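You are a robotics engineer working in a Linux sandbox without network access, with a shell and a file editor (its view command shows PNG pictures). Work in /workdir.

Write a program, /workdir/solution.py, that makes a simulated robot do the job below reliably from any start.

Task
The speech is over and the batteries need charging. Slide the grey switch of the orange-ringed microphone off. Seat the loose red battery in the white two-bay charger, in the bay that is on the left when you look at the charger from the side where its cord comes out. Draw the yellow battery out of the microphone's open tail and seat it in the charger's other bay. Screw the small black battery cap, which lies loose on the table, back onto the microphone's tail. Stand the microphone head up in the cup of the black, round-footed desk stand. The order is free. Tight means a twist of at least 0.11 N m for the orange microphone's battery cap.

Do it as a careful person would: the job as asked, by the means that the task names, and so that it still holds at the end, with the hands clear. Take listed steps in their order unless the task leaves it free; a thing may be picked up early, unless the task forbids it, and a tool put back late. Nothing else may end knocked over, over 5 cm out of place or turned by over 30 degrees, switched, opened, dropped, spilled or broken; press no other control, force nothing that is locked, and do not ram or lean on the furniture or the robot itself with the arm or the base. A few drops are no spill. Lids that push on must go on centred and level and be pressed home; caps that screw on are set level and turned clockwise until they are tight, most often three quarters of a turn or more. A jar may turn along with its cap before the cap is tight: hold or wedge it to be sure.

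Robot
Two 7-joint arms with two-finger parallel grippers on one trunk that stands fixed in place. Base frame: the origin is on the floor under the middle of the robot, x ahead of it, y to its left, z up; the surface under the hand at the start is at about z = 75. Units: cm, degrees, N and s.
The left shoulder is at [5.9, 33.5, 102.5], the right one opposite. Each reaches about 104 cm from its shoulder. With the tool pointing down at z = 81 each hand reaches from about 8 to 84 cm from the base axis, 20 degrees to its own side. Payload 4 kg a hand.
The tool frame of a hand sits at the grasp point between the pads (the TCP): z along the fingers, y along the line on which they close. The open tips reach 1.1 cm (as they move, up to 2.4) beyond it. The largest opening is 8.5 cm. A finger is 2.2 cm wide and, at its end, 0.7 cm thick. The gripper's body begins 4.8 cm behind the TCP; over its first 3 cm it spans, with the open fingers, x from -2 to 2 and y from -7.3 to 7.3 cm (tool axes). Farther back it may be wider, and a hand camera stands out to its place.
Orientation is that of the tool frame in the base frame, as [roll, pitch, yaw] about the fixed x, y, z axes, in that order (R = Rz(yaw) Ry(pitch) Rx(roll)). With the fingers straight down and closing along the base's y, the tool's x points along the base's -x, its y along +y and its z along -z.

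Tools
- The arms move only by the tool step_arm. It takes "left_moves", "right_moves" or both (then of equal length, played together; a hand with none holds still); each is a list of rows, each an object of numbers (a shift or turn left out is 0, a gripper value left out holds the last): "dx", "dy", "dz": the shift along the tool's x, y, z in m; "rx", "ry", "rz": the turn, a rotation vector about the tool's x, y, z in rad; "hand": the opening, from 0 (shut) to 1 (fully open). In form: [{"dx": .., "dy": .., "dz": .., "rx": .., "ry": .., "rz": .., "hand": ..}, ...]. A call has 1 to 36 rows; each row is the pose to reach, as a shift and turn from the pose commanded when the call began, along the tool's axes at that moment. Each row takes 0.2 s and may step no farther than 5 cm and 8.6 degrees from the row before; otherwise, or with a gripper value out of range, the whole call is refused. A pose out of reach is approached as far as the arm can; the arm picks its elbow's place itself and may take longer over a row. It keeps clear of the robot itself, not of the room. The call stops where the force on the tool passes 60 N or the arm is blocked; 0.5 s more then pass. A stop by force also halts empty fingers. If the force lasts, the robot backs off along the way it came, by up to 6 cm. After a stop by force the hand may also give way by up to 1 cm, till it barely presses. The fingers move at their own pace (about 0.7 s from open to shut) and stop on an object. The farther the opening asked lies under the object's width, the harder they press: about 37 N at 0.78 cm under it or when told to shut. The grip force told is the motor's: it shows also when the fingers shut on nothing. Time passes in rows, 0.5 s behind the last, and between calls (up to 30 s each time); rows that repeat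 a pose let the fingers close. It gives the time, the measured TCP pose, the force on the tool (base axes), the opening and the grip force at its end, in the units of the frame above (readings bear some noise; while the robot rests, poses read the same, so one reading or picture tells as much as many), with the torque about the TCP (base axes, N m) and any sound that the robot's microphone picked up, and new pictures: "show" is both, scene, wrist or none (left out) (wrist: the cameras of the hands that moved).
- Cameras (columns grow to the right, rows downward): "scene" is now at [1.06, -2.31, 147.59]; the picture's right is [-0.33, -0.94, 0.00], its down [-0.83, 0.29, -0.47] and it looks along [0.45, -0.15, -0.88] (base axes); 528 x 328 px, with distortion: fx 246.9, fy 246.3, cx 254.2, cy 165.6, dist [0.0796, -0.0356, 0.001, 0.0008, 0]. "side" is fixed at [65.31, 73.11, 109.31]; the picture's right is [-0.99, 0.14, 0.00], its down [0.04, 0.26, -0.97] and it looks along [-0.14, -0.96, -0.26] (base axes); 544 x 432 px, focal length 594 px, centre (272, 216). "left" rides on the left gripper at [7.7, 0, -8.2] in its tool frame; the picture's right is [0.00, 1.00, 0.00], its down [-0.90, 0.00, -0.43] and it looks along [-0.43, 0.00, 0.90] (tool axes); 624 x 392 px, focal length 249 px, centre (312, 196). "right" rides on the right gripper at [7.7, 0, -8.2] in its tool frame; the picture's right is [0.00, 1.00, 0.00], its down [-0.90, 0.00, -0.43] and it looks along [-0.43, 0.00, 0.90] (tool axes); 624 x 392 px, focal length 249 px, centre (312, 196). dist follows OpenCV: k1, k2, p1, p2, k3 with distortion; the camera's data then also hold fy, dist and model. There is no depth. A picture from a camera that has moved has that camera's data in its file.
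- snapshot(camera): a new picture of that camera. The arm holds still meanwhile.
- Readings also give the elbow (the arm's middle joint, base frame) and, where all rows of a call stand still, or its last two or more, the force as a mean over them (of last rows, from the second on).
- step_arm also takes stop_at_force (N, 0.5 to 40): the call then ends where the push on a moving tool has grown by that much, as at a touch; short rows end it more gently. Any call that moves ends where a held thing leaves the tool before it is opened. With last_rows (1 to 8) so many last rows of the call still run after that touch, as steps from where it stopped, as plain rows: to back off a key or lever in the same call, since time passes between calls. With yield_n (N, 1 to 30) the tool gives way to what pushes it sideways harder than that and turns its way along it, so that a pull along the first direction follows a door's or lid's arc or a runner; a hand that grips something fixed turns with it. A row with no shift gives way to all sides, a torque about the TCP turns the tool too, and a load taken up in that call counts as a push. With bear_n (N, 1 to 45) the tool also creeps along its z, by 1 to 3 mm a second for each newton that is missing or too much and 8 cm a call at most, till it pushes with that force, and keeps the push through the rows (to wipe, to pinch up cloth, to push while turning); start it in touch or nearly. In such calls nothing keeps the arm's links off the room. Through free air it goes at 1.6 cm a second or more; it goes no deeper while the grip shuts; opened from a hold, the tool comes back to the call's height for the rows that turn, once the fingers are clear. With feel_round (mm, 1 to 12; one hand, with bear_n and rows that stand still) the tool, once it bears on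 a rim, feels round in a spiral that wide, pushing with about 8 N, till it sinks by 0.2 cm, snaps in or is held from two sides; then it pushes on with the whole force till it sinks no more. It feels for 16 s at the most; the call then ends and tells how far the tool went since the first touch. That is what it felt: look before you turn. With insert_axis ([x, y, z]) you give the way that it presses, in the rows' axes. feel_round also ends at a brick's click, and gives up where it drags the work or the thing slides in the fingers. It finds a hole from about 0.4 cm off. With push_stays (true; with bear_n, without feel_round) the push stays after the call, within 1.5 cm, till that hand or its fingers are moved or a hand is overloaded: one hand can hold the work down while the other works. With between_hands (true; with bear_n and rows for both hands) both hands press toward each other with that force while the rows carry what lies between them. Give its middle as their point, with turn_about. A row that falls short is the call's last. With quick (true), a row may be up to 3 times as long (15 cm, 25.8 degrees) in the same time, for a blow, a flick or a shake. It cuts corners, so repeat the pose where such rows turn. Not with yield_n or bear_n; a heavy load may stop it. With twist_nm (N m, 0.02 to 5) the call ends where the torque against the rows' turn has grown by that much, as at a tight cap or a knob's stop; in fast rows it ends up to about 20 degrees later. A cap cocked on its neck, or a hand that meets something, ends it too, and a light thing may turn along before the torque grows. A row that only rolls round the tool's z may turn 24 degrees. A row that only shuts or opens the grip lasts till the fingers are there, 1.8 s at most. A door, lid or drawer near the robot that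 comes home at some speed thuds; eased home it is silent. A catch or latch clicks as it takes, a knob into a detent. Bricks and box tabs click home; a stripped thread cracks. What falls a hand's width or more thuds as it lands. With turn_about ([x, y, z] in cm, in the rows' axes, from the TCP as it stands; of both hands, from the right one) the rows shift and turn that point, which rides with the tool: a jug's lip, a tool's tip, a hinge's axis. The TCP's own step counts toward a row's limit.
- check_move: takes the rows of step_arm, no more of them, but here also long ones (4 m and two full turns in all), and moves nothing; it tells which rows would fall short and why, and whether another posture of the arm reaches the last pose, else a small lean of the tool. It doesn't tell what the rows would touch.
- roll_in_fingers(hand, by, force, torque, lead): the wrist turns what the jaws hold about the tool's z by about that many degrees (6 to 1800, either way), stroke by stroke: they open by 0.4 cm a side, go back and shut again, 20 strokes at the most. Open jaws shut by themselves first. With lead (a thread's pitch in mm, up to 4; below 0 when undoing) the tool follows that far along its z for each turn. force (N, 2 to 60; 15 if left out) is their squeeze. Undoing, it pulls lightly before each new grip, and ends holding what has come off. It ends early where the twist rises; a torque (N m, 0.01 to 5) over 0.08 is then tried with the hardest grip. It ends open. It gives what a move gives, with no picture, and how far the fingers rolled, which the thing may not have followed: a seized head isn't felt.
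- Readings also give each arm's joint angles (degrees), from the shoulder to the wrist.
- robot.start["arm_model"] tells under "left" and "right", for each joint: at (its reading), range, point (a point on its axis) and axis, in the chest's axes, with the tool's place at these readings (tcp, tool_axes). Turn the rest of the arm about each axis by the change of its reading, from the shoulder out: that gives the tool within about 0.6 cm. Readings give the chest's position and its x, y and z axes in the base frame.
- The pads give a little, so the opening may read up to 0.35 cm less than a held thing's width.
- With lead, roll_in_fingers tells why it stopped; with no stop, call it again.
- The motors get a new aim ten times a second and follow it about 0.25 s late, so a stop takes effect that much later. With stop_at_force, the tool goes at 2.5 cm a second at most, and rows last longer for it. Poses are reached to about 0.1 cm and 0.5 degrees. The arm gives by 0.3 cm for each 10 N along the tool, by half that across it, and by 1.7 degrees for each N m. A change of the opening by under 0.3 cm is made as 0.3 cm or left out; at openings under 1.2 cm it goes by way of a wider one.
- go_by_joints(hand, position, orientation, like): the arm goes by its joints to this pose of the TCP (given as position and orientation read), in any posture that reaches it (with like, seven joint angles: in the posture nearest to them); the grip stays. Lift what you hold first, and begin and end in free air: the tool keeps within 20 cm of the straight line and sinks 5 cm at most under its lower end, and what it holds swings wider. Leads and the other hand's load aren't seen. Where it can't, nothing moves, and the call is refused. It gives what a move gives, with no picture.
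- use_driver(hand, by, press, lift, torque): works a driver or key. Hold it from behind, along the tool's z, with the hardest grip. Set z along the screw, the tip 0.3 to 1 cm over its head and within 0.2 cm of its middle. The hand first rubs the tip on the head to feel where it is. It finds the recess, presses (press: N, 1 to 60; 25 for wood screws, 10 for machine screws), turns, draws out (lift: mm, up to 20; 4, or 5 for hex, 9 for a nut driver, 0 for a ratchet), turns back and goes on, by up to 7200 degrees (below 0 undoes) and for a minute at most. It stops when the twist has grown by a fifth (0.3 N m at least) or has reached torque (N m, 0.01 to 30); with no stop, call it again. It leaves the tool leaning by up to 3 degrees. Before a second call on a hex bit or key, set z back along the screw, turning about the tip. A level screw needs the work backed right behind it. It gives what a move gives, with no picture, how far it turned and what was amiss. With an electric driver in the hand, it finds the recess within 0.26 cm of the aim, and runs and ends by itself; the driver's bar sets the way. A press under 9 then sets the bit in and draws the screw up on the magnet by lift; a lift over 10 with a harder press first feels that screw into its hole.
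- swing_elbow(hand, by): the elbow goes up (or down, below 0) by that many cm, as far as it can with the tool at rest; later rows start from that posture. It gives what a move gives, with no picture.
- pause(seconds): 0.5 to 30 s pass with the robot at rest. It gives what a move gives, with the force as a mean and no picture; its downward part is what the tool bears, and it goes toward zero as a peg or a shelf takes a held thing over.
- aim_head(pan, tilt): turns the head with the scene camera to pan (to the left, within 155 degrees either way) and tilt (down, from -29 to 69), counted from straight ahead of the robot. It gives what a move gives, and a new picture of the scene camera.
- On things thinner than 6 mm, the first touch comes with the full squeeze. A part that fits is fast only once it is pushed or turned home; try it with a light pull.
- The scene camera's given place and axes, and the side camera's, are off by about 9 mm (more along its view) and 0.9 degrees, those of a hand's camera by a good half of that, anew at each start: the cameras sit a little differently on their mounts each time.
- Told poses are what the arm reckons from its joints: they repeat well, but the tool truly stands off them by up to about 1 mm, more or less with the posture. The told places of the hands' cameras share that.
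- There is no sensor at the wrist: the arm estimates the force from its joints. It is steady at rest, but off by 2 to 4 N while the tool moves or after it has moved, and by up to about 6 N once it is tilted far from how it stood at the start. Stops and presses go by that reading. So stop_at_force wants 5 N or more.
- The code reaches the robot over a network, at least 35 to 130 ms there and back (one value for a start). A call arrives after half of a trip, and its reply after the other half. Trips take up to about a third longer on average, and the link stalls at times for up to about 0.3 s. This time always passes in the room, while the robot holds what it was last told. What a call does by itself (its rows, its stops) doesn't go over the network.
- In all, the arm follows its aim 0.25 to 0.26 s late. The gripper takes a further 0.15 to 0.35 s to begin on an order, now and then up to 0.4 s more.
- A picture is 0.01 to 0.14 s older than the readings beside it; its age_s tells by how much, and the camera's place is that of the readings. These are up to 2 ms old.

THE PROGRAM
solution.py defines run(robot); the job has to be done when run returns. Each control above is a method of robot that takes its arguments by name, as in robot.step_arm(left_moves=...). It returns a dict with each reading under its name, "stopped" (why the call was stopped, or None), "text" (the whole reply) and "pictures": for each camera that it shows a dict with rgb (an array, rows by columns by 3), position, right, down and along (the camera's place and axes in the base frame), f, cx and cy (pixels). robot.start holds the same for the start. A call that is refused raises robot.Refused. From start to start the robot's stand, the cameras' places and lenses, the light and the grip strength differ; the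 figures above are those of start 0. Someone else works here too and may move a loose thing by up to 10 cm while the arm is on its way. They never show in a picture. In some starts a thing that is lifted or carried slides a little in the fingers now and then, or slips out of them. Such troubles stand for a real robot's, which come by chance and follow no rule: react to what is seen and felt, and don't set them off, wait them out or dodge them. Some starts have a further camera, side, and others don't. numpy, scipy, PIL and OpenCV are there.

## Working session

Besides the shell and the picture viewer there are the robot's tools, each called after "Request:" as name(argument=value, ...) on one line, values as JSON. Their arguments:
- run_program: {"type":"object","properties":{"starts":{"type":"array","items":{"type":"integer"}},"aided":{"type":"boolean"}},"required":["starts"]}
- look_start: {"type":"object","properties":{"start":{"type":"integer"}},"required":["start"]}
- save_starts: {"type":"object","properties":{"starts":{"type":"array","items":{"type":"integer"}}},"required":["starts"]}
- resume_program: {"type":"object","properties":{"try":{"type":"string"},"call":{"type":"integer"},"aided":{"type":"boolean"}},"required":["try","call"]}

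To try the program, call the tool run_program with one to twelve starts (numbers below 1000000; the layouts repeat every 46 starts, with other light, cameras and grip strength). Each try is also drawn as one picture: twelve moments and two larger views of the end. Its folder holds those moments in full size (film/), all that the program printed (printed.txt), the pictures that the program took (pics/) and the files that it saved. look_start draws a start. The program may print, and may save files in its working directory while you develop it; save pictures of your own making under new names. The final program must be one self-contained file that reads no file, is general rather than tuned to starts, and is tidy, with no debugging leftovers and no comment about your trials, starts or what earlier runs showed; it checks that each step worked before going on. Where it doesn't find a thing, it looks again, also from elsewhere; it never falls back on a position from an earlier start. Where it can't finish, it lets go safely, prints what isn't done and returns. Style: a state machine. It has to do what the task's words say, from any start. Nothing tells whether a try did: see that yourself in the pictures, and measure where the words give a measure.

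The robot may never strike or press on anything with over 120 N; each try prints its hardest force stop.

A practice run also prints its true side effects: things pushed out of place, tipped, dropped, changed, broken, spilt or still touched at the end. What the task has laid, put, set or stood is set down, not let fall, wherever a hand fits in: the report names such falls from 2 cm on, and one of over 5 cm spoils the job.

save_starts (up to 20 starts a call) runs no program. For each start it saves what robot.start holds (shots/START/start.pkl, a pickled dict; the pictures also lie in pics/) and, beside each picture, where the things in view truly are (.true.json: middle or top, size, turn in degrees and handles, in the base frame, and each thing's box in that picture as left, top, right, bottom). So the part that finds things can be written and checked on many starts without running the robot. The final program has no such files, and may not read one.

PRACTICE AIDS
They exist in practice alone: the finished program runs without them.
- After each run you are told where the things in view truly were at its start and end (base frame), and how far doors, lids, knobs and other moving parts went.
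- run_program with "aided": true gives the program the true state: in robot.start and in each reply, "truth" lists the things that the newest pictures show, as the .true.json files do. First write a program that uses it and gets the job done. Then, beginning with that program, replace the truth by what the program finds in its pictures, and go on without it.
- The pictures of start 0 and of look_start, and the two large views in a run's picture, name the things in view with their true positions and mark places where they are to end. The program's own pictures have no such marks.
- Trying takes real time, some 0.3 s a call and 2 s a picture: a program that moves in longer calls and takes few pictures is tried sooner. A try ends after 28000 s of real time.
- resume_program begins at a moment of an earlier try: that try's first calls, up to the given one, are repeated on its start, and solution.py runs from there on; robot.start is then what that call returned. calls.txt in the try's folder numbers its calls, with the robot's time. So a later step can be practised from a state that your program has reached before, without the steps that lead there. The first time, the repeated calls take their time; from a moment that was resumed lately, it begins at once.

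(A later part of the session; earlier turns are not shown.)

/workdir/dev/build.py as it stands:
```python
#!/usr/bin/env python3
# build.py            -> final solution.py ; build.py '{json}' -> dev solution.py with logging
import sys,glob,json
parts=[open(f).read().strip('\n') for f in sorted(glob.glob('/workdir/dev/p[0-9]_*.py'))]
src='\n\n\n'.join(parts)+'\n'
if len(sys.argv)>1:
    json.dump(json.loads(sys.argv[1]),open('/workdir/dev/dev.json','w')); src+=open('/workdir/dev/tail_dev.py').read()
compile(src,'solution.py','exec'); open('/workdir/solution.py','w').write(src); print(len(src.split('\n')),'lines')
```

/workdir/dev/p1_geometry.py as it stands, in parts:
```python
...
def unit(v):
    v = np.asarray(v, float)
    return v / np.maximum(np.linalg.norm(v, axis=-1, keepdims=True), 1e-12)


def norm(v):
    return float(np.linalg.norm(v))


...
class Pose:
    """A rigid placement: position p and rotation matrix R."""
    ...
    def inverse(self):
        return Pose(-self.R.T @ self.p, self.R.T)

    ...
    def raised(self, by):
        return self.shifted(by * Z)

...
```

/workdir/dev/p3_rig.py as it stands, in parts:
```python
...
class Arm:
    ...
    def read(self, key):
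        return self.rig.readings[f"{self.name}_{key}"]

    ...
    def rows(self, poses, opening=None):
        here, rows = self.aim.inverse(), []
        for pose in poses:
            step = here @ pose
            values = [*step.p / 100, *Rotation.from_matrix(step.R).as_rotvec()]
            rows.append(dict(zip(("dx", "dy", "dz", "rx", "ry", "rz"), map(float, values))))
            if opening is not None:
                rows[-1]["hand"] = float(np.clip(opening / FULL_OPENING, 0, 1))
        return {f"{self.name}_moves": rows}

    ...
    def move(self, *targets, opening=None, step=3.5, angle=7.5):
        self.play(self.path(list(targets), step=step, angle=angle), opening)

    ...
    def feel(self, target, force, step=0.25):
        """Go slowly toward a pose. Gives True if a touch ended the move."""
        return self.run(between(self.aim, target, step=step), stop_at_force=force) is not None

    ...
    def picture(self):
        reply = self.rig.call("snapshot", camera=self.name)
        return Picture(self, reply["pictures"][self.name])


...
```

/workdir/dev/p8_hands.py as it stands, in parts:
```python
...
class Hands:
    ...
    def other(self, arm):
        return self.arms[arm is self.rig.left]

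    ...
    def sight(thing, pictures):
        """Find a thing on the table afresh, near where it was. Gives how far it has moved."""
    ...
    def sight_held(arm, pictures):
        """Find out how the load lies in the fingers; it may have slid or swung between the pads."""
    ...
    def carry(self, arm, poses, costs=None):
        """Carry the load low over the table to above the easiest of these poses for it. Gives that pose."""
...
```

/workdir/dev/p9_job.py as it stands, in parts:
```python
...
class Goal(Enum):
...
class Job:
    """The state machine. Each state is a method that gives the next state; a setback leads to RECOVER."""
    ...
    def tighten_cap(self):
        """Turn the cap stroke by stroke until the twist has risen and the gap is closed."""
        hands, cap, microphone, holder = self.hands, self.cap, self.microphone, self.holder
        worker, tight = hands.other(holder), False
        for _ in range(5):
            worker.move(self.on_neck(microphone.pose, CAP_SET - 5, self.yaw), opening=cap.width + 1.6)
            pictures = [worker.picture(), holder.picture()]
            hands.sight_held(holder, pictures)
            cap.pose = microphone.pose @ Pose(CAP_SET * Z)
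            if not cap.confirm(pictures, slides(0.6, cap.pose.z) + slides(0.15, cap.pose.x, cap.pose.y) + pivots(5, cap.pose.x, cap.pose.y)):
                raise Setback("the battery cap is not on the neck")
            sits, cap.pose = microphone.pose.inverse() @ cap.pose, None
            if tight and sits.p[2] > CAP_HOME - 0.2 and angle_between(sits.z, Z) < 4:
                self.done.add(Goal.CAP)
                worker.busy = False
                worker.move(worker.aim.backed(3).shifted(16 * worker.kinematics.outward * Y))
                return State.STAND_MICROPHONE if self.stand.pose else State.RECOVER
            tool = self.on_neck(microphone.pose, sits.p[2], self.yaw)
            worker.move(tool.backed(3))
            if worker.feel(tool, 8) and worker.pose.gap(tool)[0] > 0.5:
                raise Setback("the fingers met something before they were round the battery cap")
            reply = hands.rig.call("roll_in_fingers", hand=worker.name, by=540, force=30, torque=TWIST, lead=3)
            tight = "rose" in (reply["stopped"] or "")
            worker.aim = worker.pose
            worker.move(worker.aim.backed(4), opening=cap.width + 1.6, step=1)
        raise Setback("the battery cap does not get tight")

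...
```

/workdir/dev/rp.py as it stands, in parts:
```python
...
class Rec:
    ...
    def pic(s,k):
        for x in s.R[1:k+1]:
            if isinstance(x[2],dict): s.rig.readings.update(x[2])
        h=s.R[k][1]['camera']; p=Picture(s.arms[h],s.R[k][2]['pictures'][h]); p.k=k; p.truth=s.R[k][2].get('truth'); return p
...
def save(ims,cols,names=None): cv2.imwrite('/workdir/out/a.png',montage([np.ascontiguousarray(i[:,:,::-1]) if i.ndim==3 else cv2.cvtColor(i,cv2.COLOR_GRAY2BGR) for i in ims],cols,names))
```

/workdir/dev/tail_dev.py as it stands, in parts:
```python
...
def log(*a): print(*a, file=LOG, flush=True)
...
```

View /workdir/out/a.png

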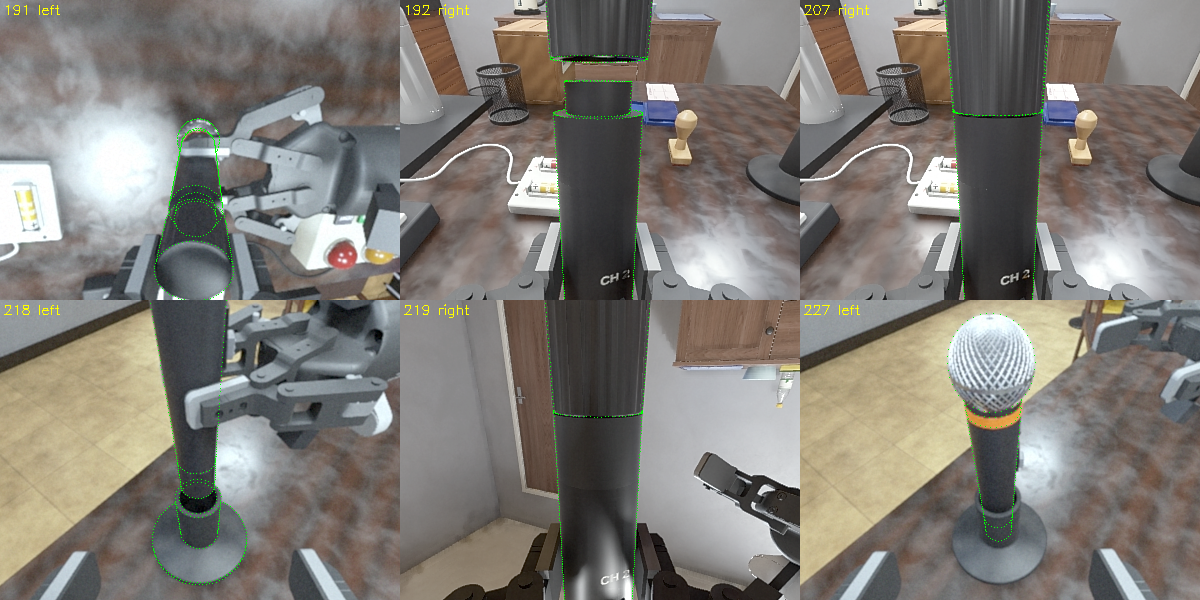

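```bash
cd /workdir/dev; python3 - <<'E'
p='p9_job.py'; s=open(p).read()
s=s.replace('''tight = "rose" in (reply["stopped"] or "")''','''tight = "rose" in (reply["stopped"] or "") and reply["fingers rolled"] < 45''')
s=s.replace('''        worker, tight = hands.other(holder), False
        for _ in range(5):''','''        worker, tight = hands.other(holder), False
        for _ in range(6):''')
open(p,'w').write(s)
E
cat > st <<'E'
#!/bin/bash
# st RUN... : one-screen status of dev runs
for r in "$@"; do for d in /workdir/runs/$r*; do
echo "## $(basename $d): $(grep -c '^#' $d/log.txt) lines; $(grep '^===' $d/log.txt | awk '{print $2}' | grep -v choose | sed 's/_microphone//; s/_cell//' | tr '\n' ' ')"
grep -h '!!!\|Traceback\|Error\|REFUSED\|heard' $d/log.txt | sed 's/ step .*heard/ heard/' | cut -c1-170 | grep -v 'heard: click'
grep -h 'roll by' $d/log.txt | sed 's/.*q=\[[^]]*\]//; s/stopped:.*//; s/the twist at the wrist rose to the torque asked for/ROSE/' | tr '\n' ';'; echo
done; done
E
chmod +x st; ./build.py '{"setbacks":1,"truth":["cell","battery cap","orange-ringed","desk stand"]}'
```

```text
1911 lines
```

Request:
run_program(starts=[1,2,3,4], aided=true)

```text
start 1: the program ran to its end; ended at 562 s after 292 calls; force stops 0; side effects: none; picture: runs/023_start1/film.png
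truly, at the start (base frame, cm): orange microphone switch middle [65.0, -21.9, 79.3], slid to 1.0 (shut 0.0, open 1.0); rechargeable cell middle [60.4, 2.5, 75.7], turned -170.0 degrees; right charger bay top [48.0, 6.7, 76.8], turned 90.0 degrees; rechargeable cell middle [65.0, -12.0, 76.6], turned -90.0 degrees; left charger bay top [48.0, 1.3, 76.8], turned 90.0 degrees; orange-ringed microphone middle [65.0, -21.3, 77.1], turned -90.0 degrees; cup of the desk stand top [82.0, 10.0, 77.0], turned 180.0 degrees; cell charger middle [48.0, 4.0, 76.5], turned 90.0 degrees; timer plug middle [30.0, -20.0, 79.2], turned 180.0 degrees; charger cord middle [33.2, 6.3, 76.5]; applause cassette middle [53.2, 21.0, 75.6], turned -90.0 degrees; pen pot middle [32.0, 27.0, 79.9], turned 180.0 degrees; charger plug middle [30.0, -10.0, 79.2], turned 180.0 degrees; timer cord middle [34.0, -29.9, 76.5]; reset key middle [46.0, -41.2, 80.8], slid to -0.0 (shut 0.0, open 0.2); rubber stamp middle [66.0, 15.0, 78.8], turned -90.0 degrees
truly, at the end (base frame, cm): orange microphone switch middle [81.4, 7.7, 89.6], slid to -0.0 (shut 0.0, open 1.0); rechargeable cell middle [48.2, 6.5, 77.5], turned 90.0 degrees; right charger bay top [48.1, 6.6, 76.8], turned 90.0 degrees; rechargeable cell middle [48.2, 1.4, 77.5], turned -90.0 degrees; left charger bay top [48.1, 1.2, 76.8], turned 90.0 degrees; orange-ringed microphone middle [82.0, 9.8, 89.8], turned 72.0 degrees; cup of the desk stand top [82.0, 10.0, 77.0], turned 180.0 degrees; orange microphone's battery cap middle [82.0, 9.8, 78.8], turned -37.0 degrees; microphone desk stand middle [82.0, 10.0, 79.8], turned 180.0 degrees; rubber stamp middle [66.0, 15.0, 78.8], turned -90.0 degrees; ink pad middle [64.6, 32.0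, 75.7], turned 180.0 degrees; cell charger middle [48.1, 3.9, 76.5], turned 90.0 degrees; ink pad lid middle [57.4, 32.0, 75.5], turned to 175.0 degrees (shut 0.0, open 175.0); applause cassette middle [53.2, 21.0, 75.6], turned -90.0 degrees; attendance card middle [66.0, 48.0, 75.0], turned 90.0 degrees; voting card middle [49.0, 35.0, 75.2], its own corners [[52.0, 30.9, 75.0], [51.5, 39.4, 75.0], [46.0, 39.0, 75.0], [46.6, 30.6, 75.0]], 100% lying open
truly, parts that move: orange microphone switch slides from 0 (shut) to 10 (open) mm: 10 at the start, -0 to 10 on the way, -0 at the end; reset key slides from 0 (shut) to 2 (open) mm: -0 at the start, -0 to -0 on the way, -0 at the end; start and stop key slides from 0 (shut) to 2 (open) mm: -0 at the start, -0 to -0 on the way, -0 at the end; timer power switch slides from 0 (shut) to 12 (open) mm: 0 at the start, 0 to 0 on the way, 0 at the end; ink pad lid turns from 0 (shut) to 175 (open) degrees: 175 at the start, 175 to 175 on the way, 175 at the end; ballot box lid turns from 0 (shut) to 105 (open) degrees: -0 at the start, -0 to -0 on the way, -0 at the end
Setback in STAND_MICROPHONE: the right arm finds no way to carry the microphone.

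start 2: the program ran to its end; ended at 568 s after 291 calls; force stops 0; side effects: none; picture: runs/023_start2/film.png
truly, at the start (base frame, cm): rechargeable cell middle [65.4, 7.5, 75.7], turned -170.0 degrees; right charger bay top [53.0, 11.7, 76.8], turned 90.0 degrees; rechargeable cell middle [70.0, -7.0, 76.6], turned -90.0 degrees; left charger bay top [53.0, 6.3, 76.8], turned 90.0 degrees; orange-ringed microphone middle [70.0, -16.3, 77.1], turned -90.0 degrees; cup of the desk stand top [87.0, 15.0, 77.0], turned 180.0 degrees; timer plug middle [35.0, -15.0, 79.2], turned 180.0 degrees; timer cord middle [39.0, -24.9, 76.5]; reset key middle [51.0, -36.2, 80.8], slid to -0.0 (shut 0.0, open 0.2); charger cord middle [38.2, 11.3, 76.5]; charger plug middle [35.0, -5.0, 79.2], turned 180.0 degrees; start and stop key middle [51.0, -40.8, 80.8], slid to -0.0 (shut 0.0, open 0.2); pen pot middle [37.0, 32.0, 79.9], turned 180.0 degrees; cell charger middle [53.0, 9.0, 76.5], turned 90.0 degrees; timer power switch middle [55.9, -36.6, 77.5], slid to 0.0 (shut 0.0, open 1.2); applause cassette middle [58.2, 26.0, 75.6], turned -90.0 degrees
truly, at the end (base frame, cm): orange microphone switch middle [84.8, 15.0, 89.6], slid to -0.0 (shut 0.0, open 1.0); rechargeable cell middle [53.1, 11.6, 77.5], turned 90.0 degrees; right charger bay top [53.1, 11.8, 76.8], turned 90.0 degrees; rechargeable cell middle [53.1, 6.2, 77.5], turned 90.0 degrees; left charger bay top [53.1, 6.4, 76.8], turned 90.0 degrees; orange-ringed microphone middle [86.9, 15.1, 89.8], turned 3.0 degrees; cup of the desk stand top [87.0, 15.0, 77.0], turned 180.0 degrees; orange microphone's battery cap middle [86.9, 15.1, 78.8], turned -59.0 degrees; microphone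 desk stand middle [87.0, 15.0, 79.8], turned 180.0 degrees; rubber stamp middle [71.0, 20.0, 78.8], turned -90.0 degrees; ink pad middle [69.6, 37.0, 75.7], turned 180.0 degrees; cell charger middle [53.1, 9.1, 76.5], turned 90.0 degrees; ink pad lid middle [62.4, 37.0, 75.5], turned to 175.0 degrees (shut 0.0, open 175.0); applause cassette middle [58.2, 26.0, 75.6], turned -90.0 degrees; attendance card middle [71.0, 53.0, 75.0], turned 90.0 degrees; voting card middle [54.0, 40.0, 75.2], its own corners [[57.1, 35.9, 75.0], [56.5, 44.4, 75.0], [51.0, 44.0, 75.0], [51.6, 35.6, 75.0]], 100% lying open
truly, parts that move: reset key slides from 0 (shut) to 2 (open) mm: -0 at the start, -0 to -0 on the way, -0 at the end; start and stop key slides from 0 (shut) to 2 (open) mm: -0 at the start, -0 to -0 on the way, -0 at the end; timer power switch slides from 0 (shut) to 12 (open) mm: 0 at the start, 0 to 0 on the way, 0 at the end; speech length dial turns from 0 (shut) to 180 (open) degrees: 0 at the start, 0 to 0 on the way, 0 at the end; orange microphone switch slides from 0 (shut) to 10 (open) mm: 10 at the start, -0 to 10 on the way, -0 at the end; ink pad lid turns from 0 (shut) to 175 (open) degrees: 175 at the start, 175 to 175 on the way, 175 at the end; ballot box lid turns from 0 (shut) to 105 (open) degrees: -0 at the start, -0 to -0 on the way, -0 at the end
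Setback in STAND_MICROPHONE: the right arm finds no way to carry the microphone.

start 3: the program ran to its end; ended at 555 s after 281 calls; force stops 0; side effects: none; picture: runs/023_start3/film.png
truly, at the start (base frame, cm): orange microphone switch middle [65.0, -11.9, 79.3], slid to 1.0 (shut 0.0, open 1.0); rechargeable cell middle [60.4, 12.5, 75.7], turned -170.0 degrees; right charger bay top [48.0, 16.7, 76.8], turned 90.0 degrees; rechargeable cell middle [65.0, -2.0, 76.6], turned -90.0 degrees; left charger bay top [48.0, 11.3, 76.8], turned 90.0 degrees; orange-ringed microphone middle [65.0, -11.3, 77.1], turned -90.0 degrees; cup of the desk stand top [82.0, 20.0, 77.0], turned 180.0 degrees; reset key middle [46.0, -31.2, 80.8], slid to -0.0 (shut 0.0, open 0.2); start and stop key middle [46.0, -35.8, 80.8], slid to -0.0 (shut 0.0, open 0.2); timer power switch middle [50.9, -31.6, 77.5], slid to 0.0 (shut 0.0, open 1.2); timer cord middle [34.0, -19.9, 76.5]; speech timer middle [43.0, -41.0, 79.3], turned 90.0 degrees; timer plug middle [30.0, -10.0, 79.2], turned 180.0 degrees; speech length dial middle [46.0, -49.8, 81.4], turned to 0.0 degrees (shut 0.0, open 180.0); cell charger middle [48.0, 14.0, 76.5], turned 90.0 degrees; charger cord middle [33.2, 16.3, 76.5]
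truly, at the end (base frame, cm): orange microphone switch middle [82.0, 22.4, 89.6], slid to -0.0 (shut 0.0, open 1.0); rechargeable cell middle [48.1, 16.6, 77.5], turned 90.0 degrees; right charger bay top [48.1, 16.7, 76.8], turned 90.0 degrees; rechargeable cell middle [48.1, 11.1, 77.5], turned 90.0 degrees; left charger bay top [48.0, 11.3, 76.8], turned 90.0 degrees; orange-ringed microphone middle [82.0, 20.2, 89.8], turned -92.0 degrees; cup of the desk stand top [82.0, 20.0, 77.0], turned 180.0 degrees; orange microphone's battery cap middle [82.0, 20.2, 78.8], turned -155.0 degrees; microphone desk stand middle [82.0, 20.0, 79.7], turned 180.0 degrees; rubber stamp middle [66.0, 25.0, 78.8], turned -90.0 degrees; ink pad middle [64.6, 42.0, 75.7], turned 180.0 degrees; ink pad lid middle [57.4, 42.0, 75.5], turned to 175.0 degrees (shut 0.0, open 175.0); cell charger middle [48.1, 14.0, 76.5], turned 90.0 degrees; applause cassette middle [53.2, 31.0, 75.6], turned -90.0 degrees; voting card middle [49.0, 45.0, 75.2], its own corners [[52.1, 40.9, 75.0], [51.5, 49.4, 75.0], [46.0, 49.0, 75.0], [46.6, 40.6, 75.0]], 100% lying open; attendance card middle [66.0, 58.0, 75.0], turned 90.0 degrees
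truly, parts that move: orange microphone switch slides from 0 (shut) to 10 (open) mm: 10 at the start, -0 to 10 on the way, -0 at the end; reset key slides from 0 (shut) to 2 (open) mm: -0 at the start, -0 to -0 on the way, -0 at the end; start and stop key slides from 0 (shut) to 2 (open) mm: -0 at the start, -0 to -0 on the way, -0 at the end; timer power switch slides from 0 (shut) to 12 (open) mm: 0 at the start, 0 to 0 on the way, 0 at the end; speech length dial turns from 0 (shut) to 180 (open) degrees: 0 at the start, 0 to 0 on the way, 0 at the end; ballot box lid turns from 0 (shut) to 105 (open) degrees: -0 at the start, -0 to -0 on the way, -0 at the end; ink pad lid turns from 0 (shut) to 175 (open) degrees: 175 at the start, 175 to 175 on the way, 175 at the end
Setback in STAND_MICROPHONE: the right arm finds no way to carry the microphone.

start 4: the program ran to its end; ended at 598 s after 301 calls; force stops 0; side effects: guest mic is still touched; picture: runs/023_start4/film.png
truly, at the start (base frame, cm): orange microphone switch middle [65.0, -16.9, 79.3], slid to 1.0 (shut 0.0, open 1.0); rechargeable cell middle [60.4, 7.5, 75.7], turned -170.0 degrees; right charger bay top [48.0, 11.7, 76.8], turned 90.0 degrees; rechargeable cell middle [65.0, -7.0, 76.6], turned -90.0 degrees; left charger bay top [48.0, 6.3, 76.8], turned 90.0 degrees; orange-ringed microphone middle [65.0, -16.3, 77.1], turned -90.0 degrees; cup of the desk stand top [82.0, 15.0, 77.0], turned 180.0 degrees; timer plug middle [30.0, -15.0, 79.2], turned 180.0 degrees; reset key middle [46.0, -36.2, 80.8], slid to -0.0 (shut 0.0, open 0.2); timer cord middle [34.0, -24.9, 76.5]; charger plug middle [30.0, -5.0, 79.2], turned 180.0 degrees; start and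 stop key middle [46.0, -40.8, 80.8], slid to -0.0 (shut 0.0, open 0.2); cell charger middle [48.0, 9.0, 76.5], turned 90.0 degrees; timer power switch middle [50.9, -36.6, 77.5], slid to 0.0 (shut 0.0, open 1.2); charger cord middle [33.2, 11.3, 76.5]; pen pot middle [32.0, 32.0, 79.9], turned 180.0 degrees
truly, at the end (base frame, cm): orange microphone switch middle [50.1, -8.8, 85.6], slid to 0.0 (shut 0.0, open 1.0); rechargeable cell middle [48.1, 11.6, 77.5], turned 91.0 degrees; right charger bay top [48.1, 11.7, 76.8], turned 90.0 degrees; rechargeable cell middle [48.1, 6.2, 77.5], turned -89.0 degrees; left charger bay top [48.1, 6.3, 76.8], turned 90.0 degrees; orange-ringed microphone middle [50.9, -7.0, 84.8], turned 68.0 degrees; cup of the desk stand top [82.0, 15.0, 77.0], turned 180.0 degrees; orange microphone's battery cap middle [50.6, -3.9, 95.5], turned 162.0 degrees; rubber stamp middle [66.0, 20.0, 78.8], turned -90.0 degrees; cell charger middle [48.1, 9.0, 76.5], turned 90.0 degrees; microphone desk stand middle [82.0, 15.0, 79.7], turned 180.0 degrees; charger plug middle [30.0, -5.0, 79.2], turned 180.0 degrees; timer plug middle [30.0, -15.0, 79.2], turned 180.0 degrees; ink pad middle [64.6, 37.0, 75.7], turned 180.0 degrees; timer cord middle [34.0, -24.9, 76.5]; charger cord middle [33.2, 11.4, 76.5]
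truly, parts that move: orange microphone switch slides from 0 (shut) to 10 (open) mm: 10 at the start, -0 to 10 on the way, 0 at the end; reset key slides from 0 (shut) to 2 (open) mm: -0 at the start, -0 to -0 on the way, -0 at the end; start and stop key slides from 0 (shut) to 2 (open) mm: -0 at the start, -0 to -0 on the way, -0 at the end; timer power switch slides from 0 (shut) to 12 (open) mm: 0 at the start, 0 to 0 on the way, 0 at the end; speech length dial turns from 0 (shut) to 180 (open) degrees: 0 at the start, 0 to 0 on the way, 0 at the end; ink pad lid turns from 0 (shut) to 175 (open) degrees: 175 at the start, 175 to 175 on the way, 175 at the end; ballot box lid turns from 0 (shut) to 105 (open) degrees: -0 at the start, -0 to -0 on the way, -0 at the end
Setback in SET_CAP: the battery cap does not go onto the neck.
STOPPED at setback
```

```bash
cd /workdir/dev; ./st 023 024 025 026
```

```text
## 023_start1: 202 lines; look switch_off take seat press draw take seat press stage_cap erect set_cap tighten_cap stand recover look take stand 
!!! SETBACK the right arm finds no way to carry the microphone
 ROSE fingers rolled: 201.0 strokes: 3 ; ROSE fingers rolled: 2.0 strokes: 2 ;
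## 023_start2: 202 lines; look switch_off take seat press draw take seat press stage_cap erect set_cap tighten_cap stand recover look take stand 
!!! SETBACK the right arm finds no way to carry the microphone
 ROSE fingers rolled: 202.0 strokes: 3 ; ROSE fingers rolled: 2.0 strokes: 2 ;
## 023_start3: 194 lines; look switch_off take seat press draw take seat press stage_cap erect set_cap tighten_cap stand recover look take stand 
!!! SETBACK the right arm finds no way to carry the microphone
 ROSE fingers rolled: 202.0 strokes: 3 ; ROSE fingers rolled: 2.0 strokes: 2 ;
## 023_start4: 208 lines; look switch_off take seat press draw take seat press stage_cap erect set_cap recover look erect set_cap tighten_cap stand 
!!! SETBACK the battery cap does not go onto the neck
!!! SETBACK the right arm finds no way to carry the microphone
 ROSE fingers rolled: 201.0 strokes: 3 ; ROSE fingers rolled: 1.0 strokes: 2 ;
## 024*:  lines; 

## 025*:  lines; 

## 026*:  lines; 

grep: /workdir/runs/024*/log.txt: No such file or directory
grep: /workdir/runs/024*/log.txt: No such file or directory
grep: /workdir/runs/024*/log.txt: No such file or directory
grep: /workdir/runs/024*/log.txt: No such file or directory
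grep: /workdir/runs/025*/log.txt: No such file or directory
grep: /workdir/runs/025*/log.txt: No such file or directory
grep: /workdir/runs/025*/log.txt: No such file or directory
grep: /workdir/runs/025*/log.txt: No such file or directory
grep: /workdir/runs/026*/log.txt: No such file or directory
grep: /workdir/runs/026*/log.txt: No such file or directory
grep: /workdir/runs/026*/log.txt: No such file or directory
grep: /workdir/runs/026*/log.txt: No such file or directory
```

```bash
cd /workdir/dev; for s in 1 2 3; do ./lg 023_start$s "=== stand_mic" 220 22 | grep -v TRUTH | sed '/=== look/,$d'; done; ./lg 023_start4 "=== set_cap" 200 42
```

```text
=== stand_microphone (call 211, cpu 35)
#214 t=416 step L [75.39, 19.53, 95.06] [-180, -61, -56] F=[-0.4, -1.9, 2.1] w=8.51 
   way left no 1/8 cost 0.13 cpu 0.1
   confirm(True,[0.29 0.  ]) desk stand pics [215] score 0.50 p=[81.96  9.72 74.85] z=[0. 0. 1.] x=[1. 0. 0.]
#216 check right hand would fall short: row 13, 14 (row 13: joint 4 at its end (1 is at the shoulder); short by 2.4 cm and 241.0 degrees; another posture of the arm reaches the last pose)
#217 check right hand would fall short: row 11, 12 (row 11: joint 4 at its end (1 is at the shoulder); short by 3.1 cm and 271.0 degrees; another posture of the arm reaches the last pose)
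#218 check right hand would fall short: row 13, 14 (row 13: joint 4 at its end (1 is at the shoulder); short by 2.1 cm and 219.0 degrees; another posture of the arm reaches the last pose)
#219 check right hand would fall short: row 14 (row 14: joint 4 at its end (1 is at the shoulder); short by 1.9 cm and 204.0 degrees; another posture of the arm reaches the last pose)
!!! SETBACK the right arm finds no way to carry the microphone
=== recover (call 219, cpu 36)
#220 t=418 step L [75.39, 19.53, 95.06] [-180, -61, -56] F=[-0.3, -2.0, 2.2] w=8.51 
#221 t=419 step L [73.36, 22.49, 97.06] [-180, -61, -56] F=[-0.9, -1.3, 1.6] w=8.51 
#224 t=426 step R [50.82, -11.32, 90.52] [-180, -75, 96] F=[1.5, -0.6, -6.1] w=3.52 
#225 t=430 step R [66.22, -18.16, 80.55] [-180, 4, 104] F=[0.0, -0.7, -2.6] w=3.52 
#226 t=433 step stop=6 R [66.22, -18.15, 78.21] [-180, 4, 104] F=[-0.2, -2.4, -0.8] w=3.52 TOUCH
#227 t=434 step R [66.2, -18.16, 78.25] [180, 4, 104] F=[-1.2, -1.3, -0.2] w=4.74 
#228 t=436 step R [66.14, -17.88, 82.2] [180, 4, 104] F=[1.0, -1.7, -1.9] w=4.74 
=== stand_microphone (call 215, cpu 35)
#218 t=428 step L [80.21, 24.36, 95.0] [180, -60, -54] F=[1.3, 2.6, -0.5] w=8.53 
   way left no 1/8 cost 0.14 cpu 0.1
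   confirm(True,[0.26 0.  ]) desk stand pics [219] score 0.51 p=[87.07 14.91 74.79] z=[0. 0. 1.] x=[1. 0. 0.]
#220 check right hand would fall short: row 12 (row 12: joint 4 at its end (1 is at the shoulder); short by 3.3 cm and 280.0 degrees; another posture of the arm reaches the last pose)
#221 check right hand would fall short: row 13, 14 (row 13: joint 4 at its end (1 is at the shoulder); short by 2.8 cm and 259.0 degrees; another posture of the arm reaches the last pose)
#222 check right hand would fall short: row 14 (row 14: joint 4 at its end (1 is at the shoulder); short by 2.0 cm and 213.0 degrees; another posture of the arm reaches the last pose)
!!! SETBACK the right arm finds no way to carry the microphone
=== recover (call 222, cpu 35)
#223 t=430 step L [80.22, 24.36, 95.02] [180, -60, -54] F=[1.3, 2.6, -0.5] w=8.53 
#224 t=431 step L [78.18, 27.24, 97.08] [180, -60, -54] F=[1.2, 0.7, -2.9] w=8.53 
#227 t=439 step R [50.71, -7.14, 90.25] [-180, -75, 96] F=[0.9, -1.1, -1.4] w=3.53 
#228 t=442 step R [68.68, -13.16, 80.35] [180, 1, 76] F=[-0.7, -0.4, -3.7] w=3.53 
#229 t=445 step stop=6 R [68.68, -13.11, 78.11] [-180, 1, 77] F=[-0.2, -0.3, -2.8] w=3.53 TOUCH
#230 t=446 step R [68.7, -13.11, 78.13] [180, 1, 77] F=[0.0, -0.3, -0.7] w=4.72 
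#231 t=448 step R [68.67, -13.06, 82.05] [-180, 1, 77] F=[1.2, -0.3, -0.3] w=4.72 
=== stand_microphone (call 205, cpu 32)
#208 t=415 step L [74.73, 28.9, 95.01] [-180, -60, -50] F=[-1.7, -0.3, -1.0] w=8.53 
   way left no 1/8 cost 0.12 cpu 0.1
   confirm(True,[0.22 0.  ]) desk stand pics [209] score 0.47 p=[82.07 20.08 74.79] z=[0. 0. 1.] x=[1. 0. 0.]
#210 check right hand would fall short: row 12, 13 (row 12: joint 4 at its end (1 is at the shoulder); short by 3.1 cm and 260.0 degrees; another posture of the arm reaches the last pose)
#211 check right hand would fall short: row 13 (row 13: joint 4 at its end (1 is at the shoulder); short by 2.7 cm and 238.0 degrees; another posture of the arm reaches the last pose)
#212 check right hand would fall short: row 14 (row 14: joint 4 at its end (1 is at the shoulder); short by 1.7 cm and 185.0 degrees; another posture of the arm reaches the last pose)
!!! SETBACK the right arm finds no way to carry the microphone
=== recover (call 212, cpu 33)
#213 t=416 step L [74.74, 28.91, 95.02] [-180, -60, -50] F=[-1.7, -0.4, -1.1] w=8.53 
#214 t=418 step L [72.41, 31.59, 96.99] [-180, -60, -50] F=[-1.5, 0.0, -1.1] w=8.53 
#217 t=425 step R [50.71, -7.29, 90.22] [-180, -75, 96] F=[0.8, -0.8, 1.4] w=3.51 
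#218 t=428 step R [65.64, -8.56, 80.32] [180, 1, 92] F=[-1.0, 0.2, -0.9] w=3.51 
#219 t=431 step stop=6 R [65.63, -8.55, 78.02] [180, 1, 92] F=[-0.4, 0.3, 0.2] w=3.51 TOUCH
#220 t=433 step R [65.65, -8.54, 78.04] [180, 1, 92] F=[0.0, 0.4, 2.0] w=4.76 
#221 t=434 step R [65.56, -8.44, 81.96] [180, 1, 92] F=[-1.8, -0.7, 1.0] w=4.76 
=== set_cap (call 176, cpu 25)
#177 t=342 step L [58.72, 7.89, 84.05] [-180, 0, 6] F=[-0.1, 1.4, 1.2] w=5.66 
   TRUTH d microphone [50.8, -7.0, 84.9] 72.0 15
   confirm(True,[0.09 0.  ]) battery cap pics [178] score 0.52 p=[58.86  7.84 76.8 ] z=[-0.  0. -1.] x=[ 1.  0. -0.]
#179 t=343 step L [58.82, 7.89, 84.05] [-180, 0, 6] F=[-1.6, 3.3, 0.8] w=5.66 
#180 t=348 step stop=8 L [58.8, 7.92, 78.9] [-180, 0, 6] F=[-0.2, 0.7, 0.4] w=5.66 
#181 t=350 step L [58.82, 7.89, 78.96] [-180, 0, 6] F=[-0.2, 0.7, 0.5] w=3.27 
#182 t=351 step L [58.79, 7.9, 81.01] [-180, 0, 6] F=[-0.1, 2.1, -0.5] w=3.27 
#183 t=354 step L [50.22, -1.51, 104.69] [165, 0, 6] F=[1.6, 1.3, -2.7] w=3.27 
#184 t=355 step L [50.15, -1.57, 104.72] [165, 0, 6] F=[1.5, 1.0, -1.4] w=3.27 
   TRUTH  battery cap [50.4, -2.1, 102.7] -180.0 16
   confirm(True,[0.06 0.78]) microphone pics [185, 186] score 0.18 p=[50.52 -4.32 94.82] z=[ 0.03 -0.27 -0.96] x=[ 0.1  -0.96  0.27]
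   hold right p=[7.53 0.01 1.03] z=[-1.    0.   -0.01]
   confirm(True,[0.09 0.1 ]) battery cap pics [185, 186] score 0.41 p=[ 50.29  -2.13 102.72] z=[ 0.03 -0.26 -0.97] x=[1.   0.   0.03]
   hold left p=[0.03 0.02 2.14] z=[-0.  0.  1.]
#187 t=357 step L [50.25, -2.98, 99.43] [164, 0, 6] F=[1.8, 2.3, -0.7] w=3.27 
   TRUTH  battery cap [50.5, -3.5, 97.3] -179.0 16
   TRUTH  battery cap [50.5, -3.5, 97.4] -179.0 16
   confirm(True,[0.01 0.12]) microphone pics [188, 189] score 0.24 p=[50.51 -4.33 94.83] z=[ 0.03 -0.27 -0.96] x=[ 0.1  -0.96  0.27]
   hold right p=[7.53 0.   1.03] z=[-1.   -0.   -0.01]
   confirm(True,[0.02 0.01]) battery cap pics [188, 189] score 0.34 p=[50.41 -3.54 97.42] z=[ 0.03 -0.27 -0.96] x=[1.   0.01 0.03]
   hold left p=[0.04 0.   2.15] z=[-0.  0.  1.]
#190 t=360 step L [50.3, -3.08, 99.2] [164, 0, 6] F=[1.3, 1.1, -1.5] w=3.27 
   TRUTH  battery cap [50.5, -3.6, 97.2] -179.0 16
   confirm(True,[0.03 0.28]) microphone pics [191, 192] score 0.24 p=[50.52 -4.3  94.82] z=[ 0.03 -0.27 -0.96] x=[ 0.1  -0.96  0.27]
   hold right p=[7.53 0.   1.05] z=[-1.   -0.   -0.01]
   confirm(True,[0.05 0.11]) battery cap pics [191, 192] score 0.33 p=[50.49 -3.64 97.23] z=[ 0.03 -0.27 -0.96] x=[1.   0.01 0.03]
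   hold left p=[0.06 0.02 2.11] z=[-0.01 -0.    1.  ]
#193 t=363 step L [50.29, -3.08, 98.82] [164, 0, 6] F=[1.0, 1.0, -1.1] w=3.27 
#194 t=365 step stop=6 L [50.26, -3.21, 98.51] [164, 0, 6] F=[0.8, 1.6, 0.2] w=3.27 TOUCH
#195 t=366 step L [50.22, -2.58, 100.73] [164, 0, 6] F=[-0.6, 0.6, -1.7] w=3.27 
!!! SETBACK the battery cap does not go onto the neck
=== recover (call 195, cpu 30)
#197 t=368 step L [50.27, -2.57, 103.34] [164, 0, 6] F=[1.3, 0.3, -1.8] w=3.27 
#198 t=370 step L [58.85, 7.76, 81.34] [180, 0, -9] F=[-0.3, 0.1, -0.2] w=3.27 
#199 t=373 step stop=6 L [58.84, 7.8, 78.96] [180, 0, -9] F=[-1.7, 0.8, 1.4] w=3.27 TOUCH
#200 t=374 step L [58.83, 7.8, 78.95] [180, 0, -9] F=[-1.6, 0.6, 0.9] w=4.45 
#201 t=375 step L [58.77, 7.72, 83.0] [180, 0, -9] F=[-0.3, 2.9, -1.3] w=4.45 
#202 t=377 step L [58.81, 7.82, 96.97] [180, 0, -9] F=[-0.1, 0.4, -1.6] w=4.45 
#205 t=383 step R [50.87, -7.29, 90.08] [180, -75, 96] F=[-0.8, 1.7, -4.2] w=3.53 
#206 t=386 step R [66.2, -13.33, 80.2] [180, 2, 104] F=[-0.4, 0.1, -2.3] w=3.53 
#207 t=390 step stop=6 R [66.23, -13.33, 77.88] [-180, 2, 104] F=[0.1, -0.1, -1.4] w=3.53 TOUCH
```

```bash
cd /workdir/dev; for s in 1 2 3 4; do echo "-- $s"; grep -h 'confirm\|knob' ../runs/023_start$s/log.txt | awk '/knob/{printf "knob%s ", $2; next} {gsub(/confirm\(/,""); n=$0; sub(/ pics.*score/,"",n); sub(/ p=.*/,"",n); gsub(/ +/," ",n); sub(/True,/,"",n); sub(/microphone/,"M",n); sub(/ battery/,"",n); sub(/desk /,"",n); printf "%s;", n}'; echo; done; grep -h "stop=.* L .*w=1.4" ../runs/023_start*/log.txt | grep -v "stop=[68] " | cut -c1-100
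```

```text
-- 1
 [0.15 0.18]) M 0.51; [0.07 0.31]) M 0.45;knob[11.1  [0.05 0.09]) M 0.35;knob[11.  [0.01 0.08]) M 0.36;knob[9.95  [0.1 0.25]) red 0.50; [0.2 0. ]) charger 0.39; [0.04 1.5 ]) red 0.30; [0.04 0.25]) charger 0.40; [0.13 0.07]) red 0.32; [0.13 0.03]) charger 0.45; [0.49 1.49]) M 0.52; [0.01 0.01]) M 0.47; [0.4 0.09]) M 0.27; [0.24 0.29]) yellow 0.51; [0.27 0.05]) charger 0.43; [0.33 2.1 ]) yellow 0.41; [0.25 0.09]) charger 0.38; [0.07 0. ]) cap 0.55; [0.43 0.02]) M 0.36; [0.1 0. ]) cap 0.49; [0.24 1.46]) M 0.23; [0.09 0.5 ]) cap 0.35; [0.03 0.13]) M 0.20; [0.09 0.31]) cap 0.38; [0.01 0.17]) M 0.20; [0.03 0.42]) cap 0.35; [0.14 0.17]) M 0.24; [0.31 0.9 ]) cap 0.43; [0.23 0.22]) M 0.22; [0.24 1.87]) cap 0.40; [0.08 0.33]) M 0.23; [0.32 1.87]) cap 0.42; [0.29 0. ]) stand 0.50; [0.07 0.13]) M 0.38; [0.29 0. ]) stand 0.51; [0.04 0. ]) stand 0.46; [0.83 4.85]) M 0.23; [0.06 0. ]) stand 0.48; [0.1 0.38]) M 0.21; [0.15 0.29]) M 0.33;
-- 2
 [0.04 0.03]) M 0.47; [0.01 0.1 ]) M 0.37;knob[11.1  [0.03 0.08]) M 0.39;knob[11.  [0.05 0.16]) M 0.41;knob[9.9  [0.06 0.14]) red 0.47; [0.12 0.22]) charger 0.40; [0.06 0.08]) red 0.23; [0.02 0.06]) charger 0.40; [0.15 1.59]) red 0.28; [0.05 0.11]) charger 0.39; [0.01 0.18]) red 0.32; [0.03 0.09]) charger 0.46; [0.46 1.6 ]) M 0.44; [0.03 0. ]) M 0.42; [0.03 0.17]) M 0.34; [0.07 0.36]) yellow 0.46; [0.08 0.25]) charger 0.40; [0.09 1.6 ]) yellow 0.29; [0.09 0.07]) charger 0.43; [0.05 0. ]) cap 0.61; [0.06 0.1 ]) M 0.30; [0.14 0. ]) cap 0.53; [0.14 0.32]) M 0.21; [0.05 0.82]) cap 0.42; [0.01 0.26]) M 0.18; [0.07 0.72]) cap 0.34; [0.08 0.52]) M 0.17; [0.03 0.08]) cap 0.35; [0.13 1.01]) M 0.19; [0.32 0.7 ]) cap 0.31; [0.18 0.29]) M 0.18; [0.38 0.3 ]) cap 0.32; [0.04 0.31]) M 0.19; [0.4 0.33]) cap 0.32; [0.26 0. ]) stand 0.51; [0.1 0.3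]) M 0.34; [0.2 0. ]) stand 0.52; [0.04 0. ]) stand 0.47; [0.15 0.71]) M 0.18; [0.12 0.43]) M 0.31;
-- 3
 [0.03 0.08]) M 0.46; [0.07 0.22]) M 0.45;knob[10.9  [0.01 0.04]) M 0.43;knob[10.95  [0.01 0.05]) M 0.42;knob[9.9  [0.06 0.21]) red 0.49; [0.11 0.19]) charger 0.43; [0.03 1.92]) red 0.39; [0.07 0.01]) charger 0.48; [0.5 1.62]) M 0.39; [0.07 0.09]) M 0.41; [0.07 0.09]) M 0.30; [0.03 0.1 ]) yellow 0.44; [0.1 0.27]) charger 0.36; [0.13 2.04]) yellow 0.35; [0.05 0.1 ]) charger 0.41; [0.02 0. ]) cap 0.49; [0.09 0.07]) M 0.29; [0.09 0. ]) cap 0.55; [0.07 0.49]) M 0.20; [0.04 1.32]) cap 0.48; [0.05 0.01]) M 0.20; [0.27 1.64]) cap 0.31; [0.03 0.58]) M 0.19; [0.01 0.34]) cap 0.36; [0.17 0.81]) M 0.20; [0.31 0.51]) cap 0.40; [0.26 0.45]) M 0.20; [0.3 0.76]) cap 0.34; [0.01 0.04]) M 0.20; [0.2 1.15]) cap 0.35; [0.22 0. ]) stand 0.47; [0.13 0.19]) M 0.37; [0.17 0. ]) stand 0.48; [0.02 0. ]) stand 0.44; [0.27 1.23]) M 0.18; [0.15 0.46]) M 0.31;
-- 4
 [0.07 0.01]) M 0.49; [0.05 0.16]) M 0.48;knob[11.1  [0.04 0.07]) M 0.41;knob[10.95  [0.03 0.04]) M 0.42;knob[9.9  [0.04 0.02]) red 0.49; [0.08 0.1 ]) charger 0.42; [0.02 2.09]) red 0.30; [0.07 0.01]) charger 0.47; [0.48 1.61]) M 0.49; [0.03 0.03]) M 0.45; [0.1 0.06]) M 0.39; [0.06 0.66]) yellow 0.48; [0.1 0.15]) charger 0.38; [0.17 1.57]) yellow 0.29; [0.04 0.01]) charger 0.39; [0.18 1.2 ]) yellow 0.35; [0.02 0.08]) charger 0.38; [0.01 0.22]) yellow 0.36; [0.04 0.29]) charger 0.40; [0.05 0. ]) cap 0.53; [0.07 0.05]) M 0.29; [0.09 0. ]) cap 0.52; [0.06 0.78]) M 0.18; [0.09 0.1 ]) cap 0.41; [0.01 0.12]) M 0.24; [0.02 0.01]) cap 0.34; [0.03 0.28]) M 0.24; [0.05 0.11]) cap 0.33; [0.04 0.06]) M 0.37; [0.12 0. ]) cap 0.50; [0.04 0.57]) M 0.19; [0.05 0.74]) cap 0.40; [0.04 0.08]) M 0.24; [0.12 1.62]) cap 0.29; [0.02 0.09]) M 0.23; [0.05 1.67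]) cap 0.33; [0.15 0.24]) M 0.22; [0.3 0.39]) cap 0.38; [0.19 0.49]) M 0.24; [0.35 2.53]) cap 0.36; [0.12 0.47]) M 0.22; [0.32 2.22]) cap 0.33; [0.17 0. ]) stand 0.51;
#66 t=134 step stop=7 L [48.16, 6.63, 80.6] [180, -1, 180] F=[-0.1, 0.4, 1.1] w=1.41 q=[4, 52, -48, 
#71 t=140 step stop=7 L [48.1, 6.62, 80.15] [180, -1, -180] F=[-1.0, 1.1, -0.5] w=1.41 q=[5, 53, -48
#72 t=144 step stop=22 L [48.16, 6.59, 79.76] [180, -1, -180] F=[-0.9, -0.6, 2.1] w=1.41 q=[5, 53, -
#66 t=137 step stop=7 L [53.04, 11.69, 80.54] [180, 0, -180] F=[-0.4, -0.6, -0.1] w=1.4 q=[-2, 53, -
#71 t=142 step stop=7 L [52.93, 11.62, 80.49] [-180, -2, -180] F=[0.2, 0.1, -0.7] w=1.4 q=[-2, 54, -
#76 t=149 step stop=7 L [53.03, 11.62, 80.09] [180, -2, 180] F=[-1.3, -1.0, -0.6] w=1.4 q=[-2, 55, -
#77 t=152 step stop=22 L [53.04, 11.56, 79.72] [180, -1, -180] F=[-6.5, 1.7, 17.0] w=1.4 q=[-2, 55, 
#133 t=247 step stop=7 L [53.06, 6.23, 79.75] [180, -2, 180] F=[1.0, 0.9, -1.5] w=1.4 q=[13, 52, -30
#134 t=250 step stop=22 L [53.06, 6.27, 79.71] [180, -1, -180] F=[-1.9, 3.8, 15.1] w=1.4 q=[13, 52, 
#66 t=142 step stop=7 L [48.14, 11.64, 80.0] [180, -2, 180] F=[0.7, 1.5, -0.4] w=1.41 q=[-3, 52, -49
#67 t=145 step stop=22 L [48.14, 11.62, 79.77] [180, -2, -180] F=[-0.1, 1.7, 1.0] w=1.41 q=[-2, 52, 
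#123 t=241 step stop=7 L [48.1, 6.32, 80.51] [180, -1, 180] F=[-1.2, 3.0, -1.1] w=1.41 q=[10, 49, -3
#128 t=247 step stop=7 L [47.94, 6.21, 80.47] [180, -2, 180] F=[-0.7, 3.3, 0.6] w=1.41 q=[9, 50, -39
#133 t=254 step stop=7 L [48.13, 6.18, 79.8] [180, -3, 180] F=[0.0, 2.1, -0.2] w=1.41 q=[9, 51, -39,
#134 t=257 step stop=22 L [48.13, 6.22, 79.79] [180, -2, 180] F=[-0.5, 2.5, 0.4] w=1.41 q=[9, 51, -3
```

```bash
cd /workdir/dev; cat > /tmp/a.py <<'E'
exec(open('/workdir/dev/rp.py').read())
r=Rec('023_start4'); 
print(r.ks)
ims=[]
for k,box in ((64,(250,110,500,310)),(74,(230,110,480,330)),(31,(0,0,0,0))):
    if k not in r.ks or not box[2]: continue
    p=r.pic(k); x0,y0,x1,y1=box; ims.append(cv2.resize(p.rgb[y0:y1,x0-120:x1-100],None,fx=2.4,fy=2.4,interpolation=cv2.INTER_CUBIC))
p=r.pic([k for k in r.ks if k>76][0])
r2=Rec('022'); p=r2.pic(192); ims.append(cv2.resize(p.rgb[130:240,200:300],None,fx=4.5,fy=4.5,interpolation=cv2.INTER_CUBIC))
save(ims,3)
E
python3 /tmp/a.py
```

```text
[3, 7, 9, 13, 16, 20, 22, 26, 31, 35, 39, 40, 46, 47, 56, 64, 73, 79, 85, 88, 95, 96, 113, 121, 126, 131, 140, 146, 152, 166, 178, 185, 186, 188, 189, 191, 192, 215, 219, 221, 225, 230, 234, 236, 240, 244, 256, 263, 264, 266, 267, 269, 270, 277, 278, 284, 285, 291, 292, 297]
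```

View /workdir/out/a.png

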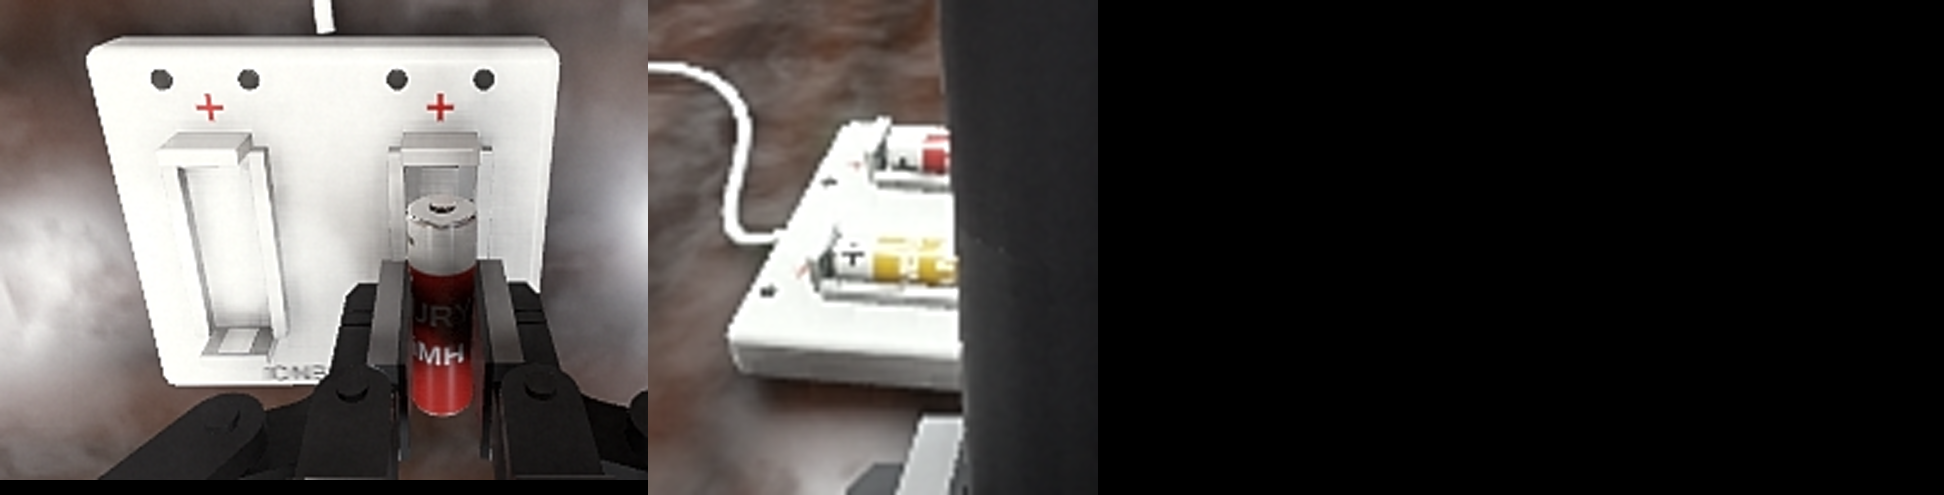

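```bash
cd /workdir/dev; sed -n '119,123p' ../runs/023_start4/calls.txt | cut -c1-120; grep -n "#12[0-2] " ../runs/023_start4/log.txt | cut -c1-100
python3 - <<'E'
p='p3_rig.py'; s=open(p).read()
s=s.replace('''        here, rows = self.aim.inverse(), []
        for pose in poses:
            step = here @ pose
            values = [*step.p / 100, *Rotation.from_matrix(step.R).as_rotvec()]
''','''        here, rows, turned = self.aim.inverse(), [], np.zeros(3)
        for pose in poses:
            step = here @ pose
            short_way = Rotation.from_matrix(step.R).as_rotvec()
            turned = min(short_way, short_way - 2 * np.pi * unit(short_way), key=lambda way: norm(way - turned))
            values = [*step.p / 100, *turned]
''')
open(p,'w').write(s)
E
mkdir -p patch; cat > patch/bay.py <<'E'
_seat = Job.seat_cell
def seat_cell(self):
    if self.goal is Goal.RED: return _seat(self)
    hands, cell, arm = self.hands, self.cell, self.holder
    seated = lambda a=0, b=0: self.charger.pose @ cell.bay @ Pose(a * Z + b * Y)
    height = lambda: (arm.pose @ arm.hold).p[2] - seated().p[2]
    hands.carry(arm, [seated()])
    for a, b in ((0,0),(.15,0),(-.15,0),(.3,0),(-.3,0),(.45,0),(-.45,0),(0,.2),(0,-.2),(0,0)):
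        arm.move((seated() @ arm.hold.inverse()).raised(2.2), step=1.5)
        pictures = [arm.picture()]
        hands.sight(self.charger, pictures); hands.sight_held(arm, pictures)
        tool = seated(a, b) @ arm.hold.inverse()
        arm.move(tool.raised(2.0))
        arm.feel(tool.raised(0.7), 7, step=0.12); h1 = height()
        arm.feel(tool.raised(0.45), 16, step=0.12); h2 = height()
        log('EXP', a, b, round(h1, 2), round(h2, 2), arm.force, 'charger', self.charger.pose.p, 'hold', arm.hold.p, arm.hold.z)
        arm.move(arm.aim.raised(1))
    raise SystemError
Job.seat_cell = seat_cell
E
sed -i 's/    if DEV.get(.patch.): exec(open(DEV\[.patch.\]).read(), globals())/    for p in DEV.get("patch", []): exec(open("\/workdir\/dev\/patch\/" + p).read(), globals())/' tail_dev.py; grep -n patch tail_dev.py
./build.py '{"setbacks":0,"truth":["cell"],"resume":["023_start4",120],"patch":["bay.py"]}'
```

```text
119 236.0 s step_arm
120 236.9 s step_arm
121 237.0 s snapshot
122 238.4 s step_arm
123 240.8 s step_arm
140:#120 t=237 step L [47.94, 6.26, 81.4] [180, 0, -180] F=[0.5, 1.7, -1.3] w=1.41 q=[10, 48, -39, 9
145:#122 t=238 step L [48.1, 6.31, 81.09] [180, -2, 180] F=[-0.2, 0.2, -2.0] w=1.41 q=[9, 49, -39, 9
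91:    for p in DEV.get("patch", []): exec(open("/workdir/dev/patch/" + p).read(), globals())
1913 lines
```

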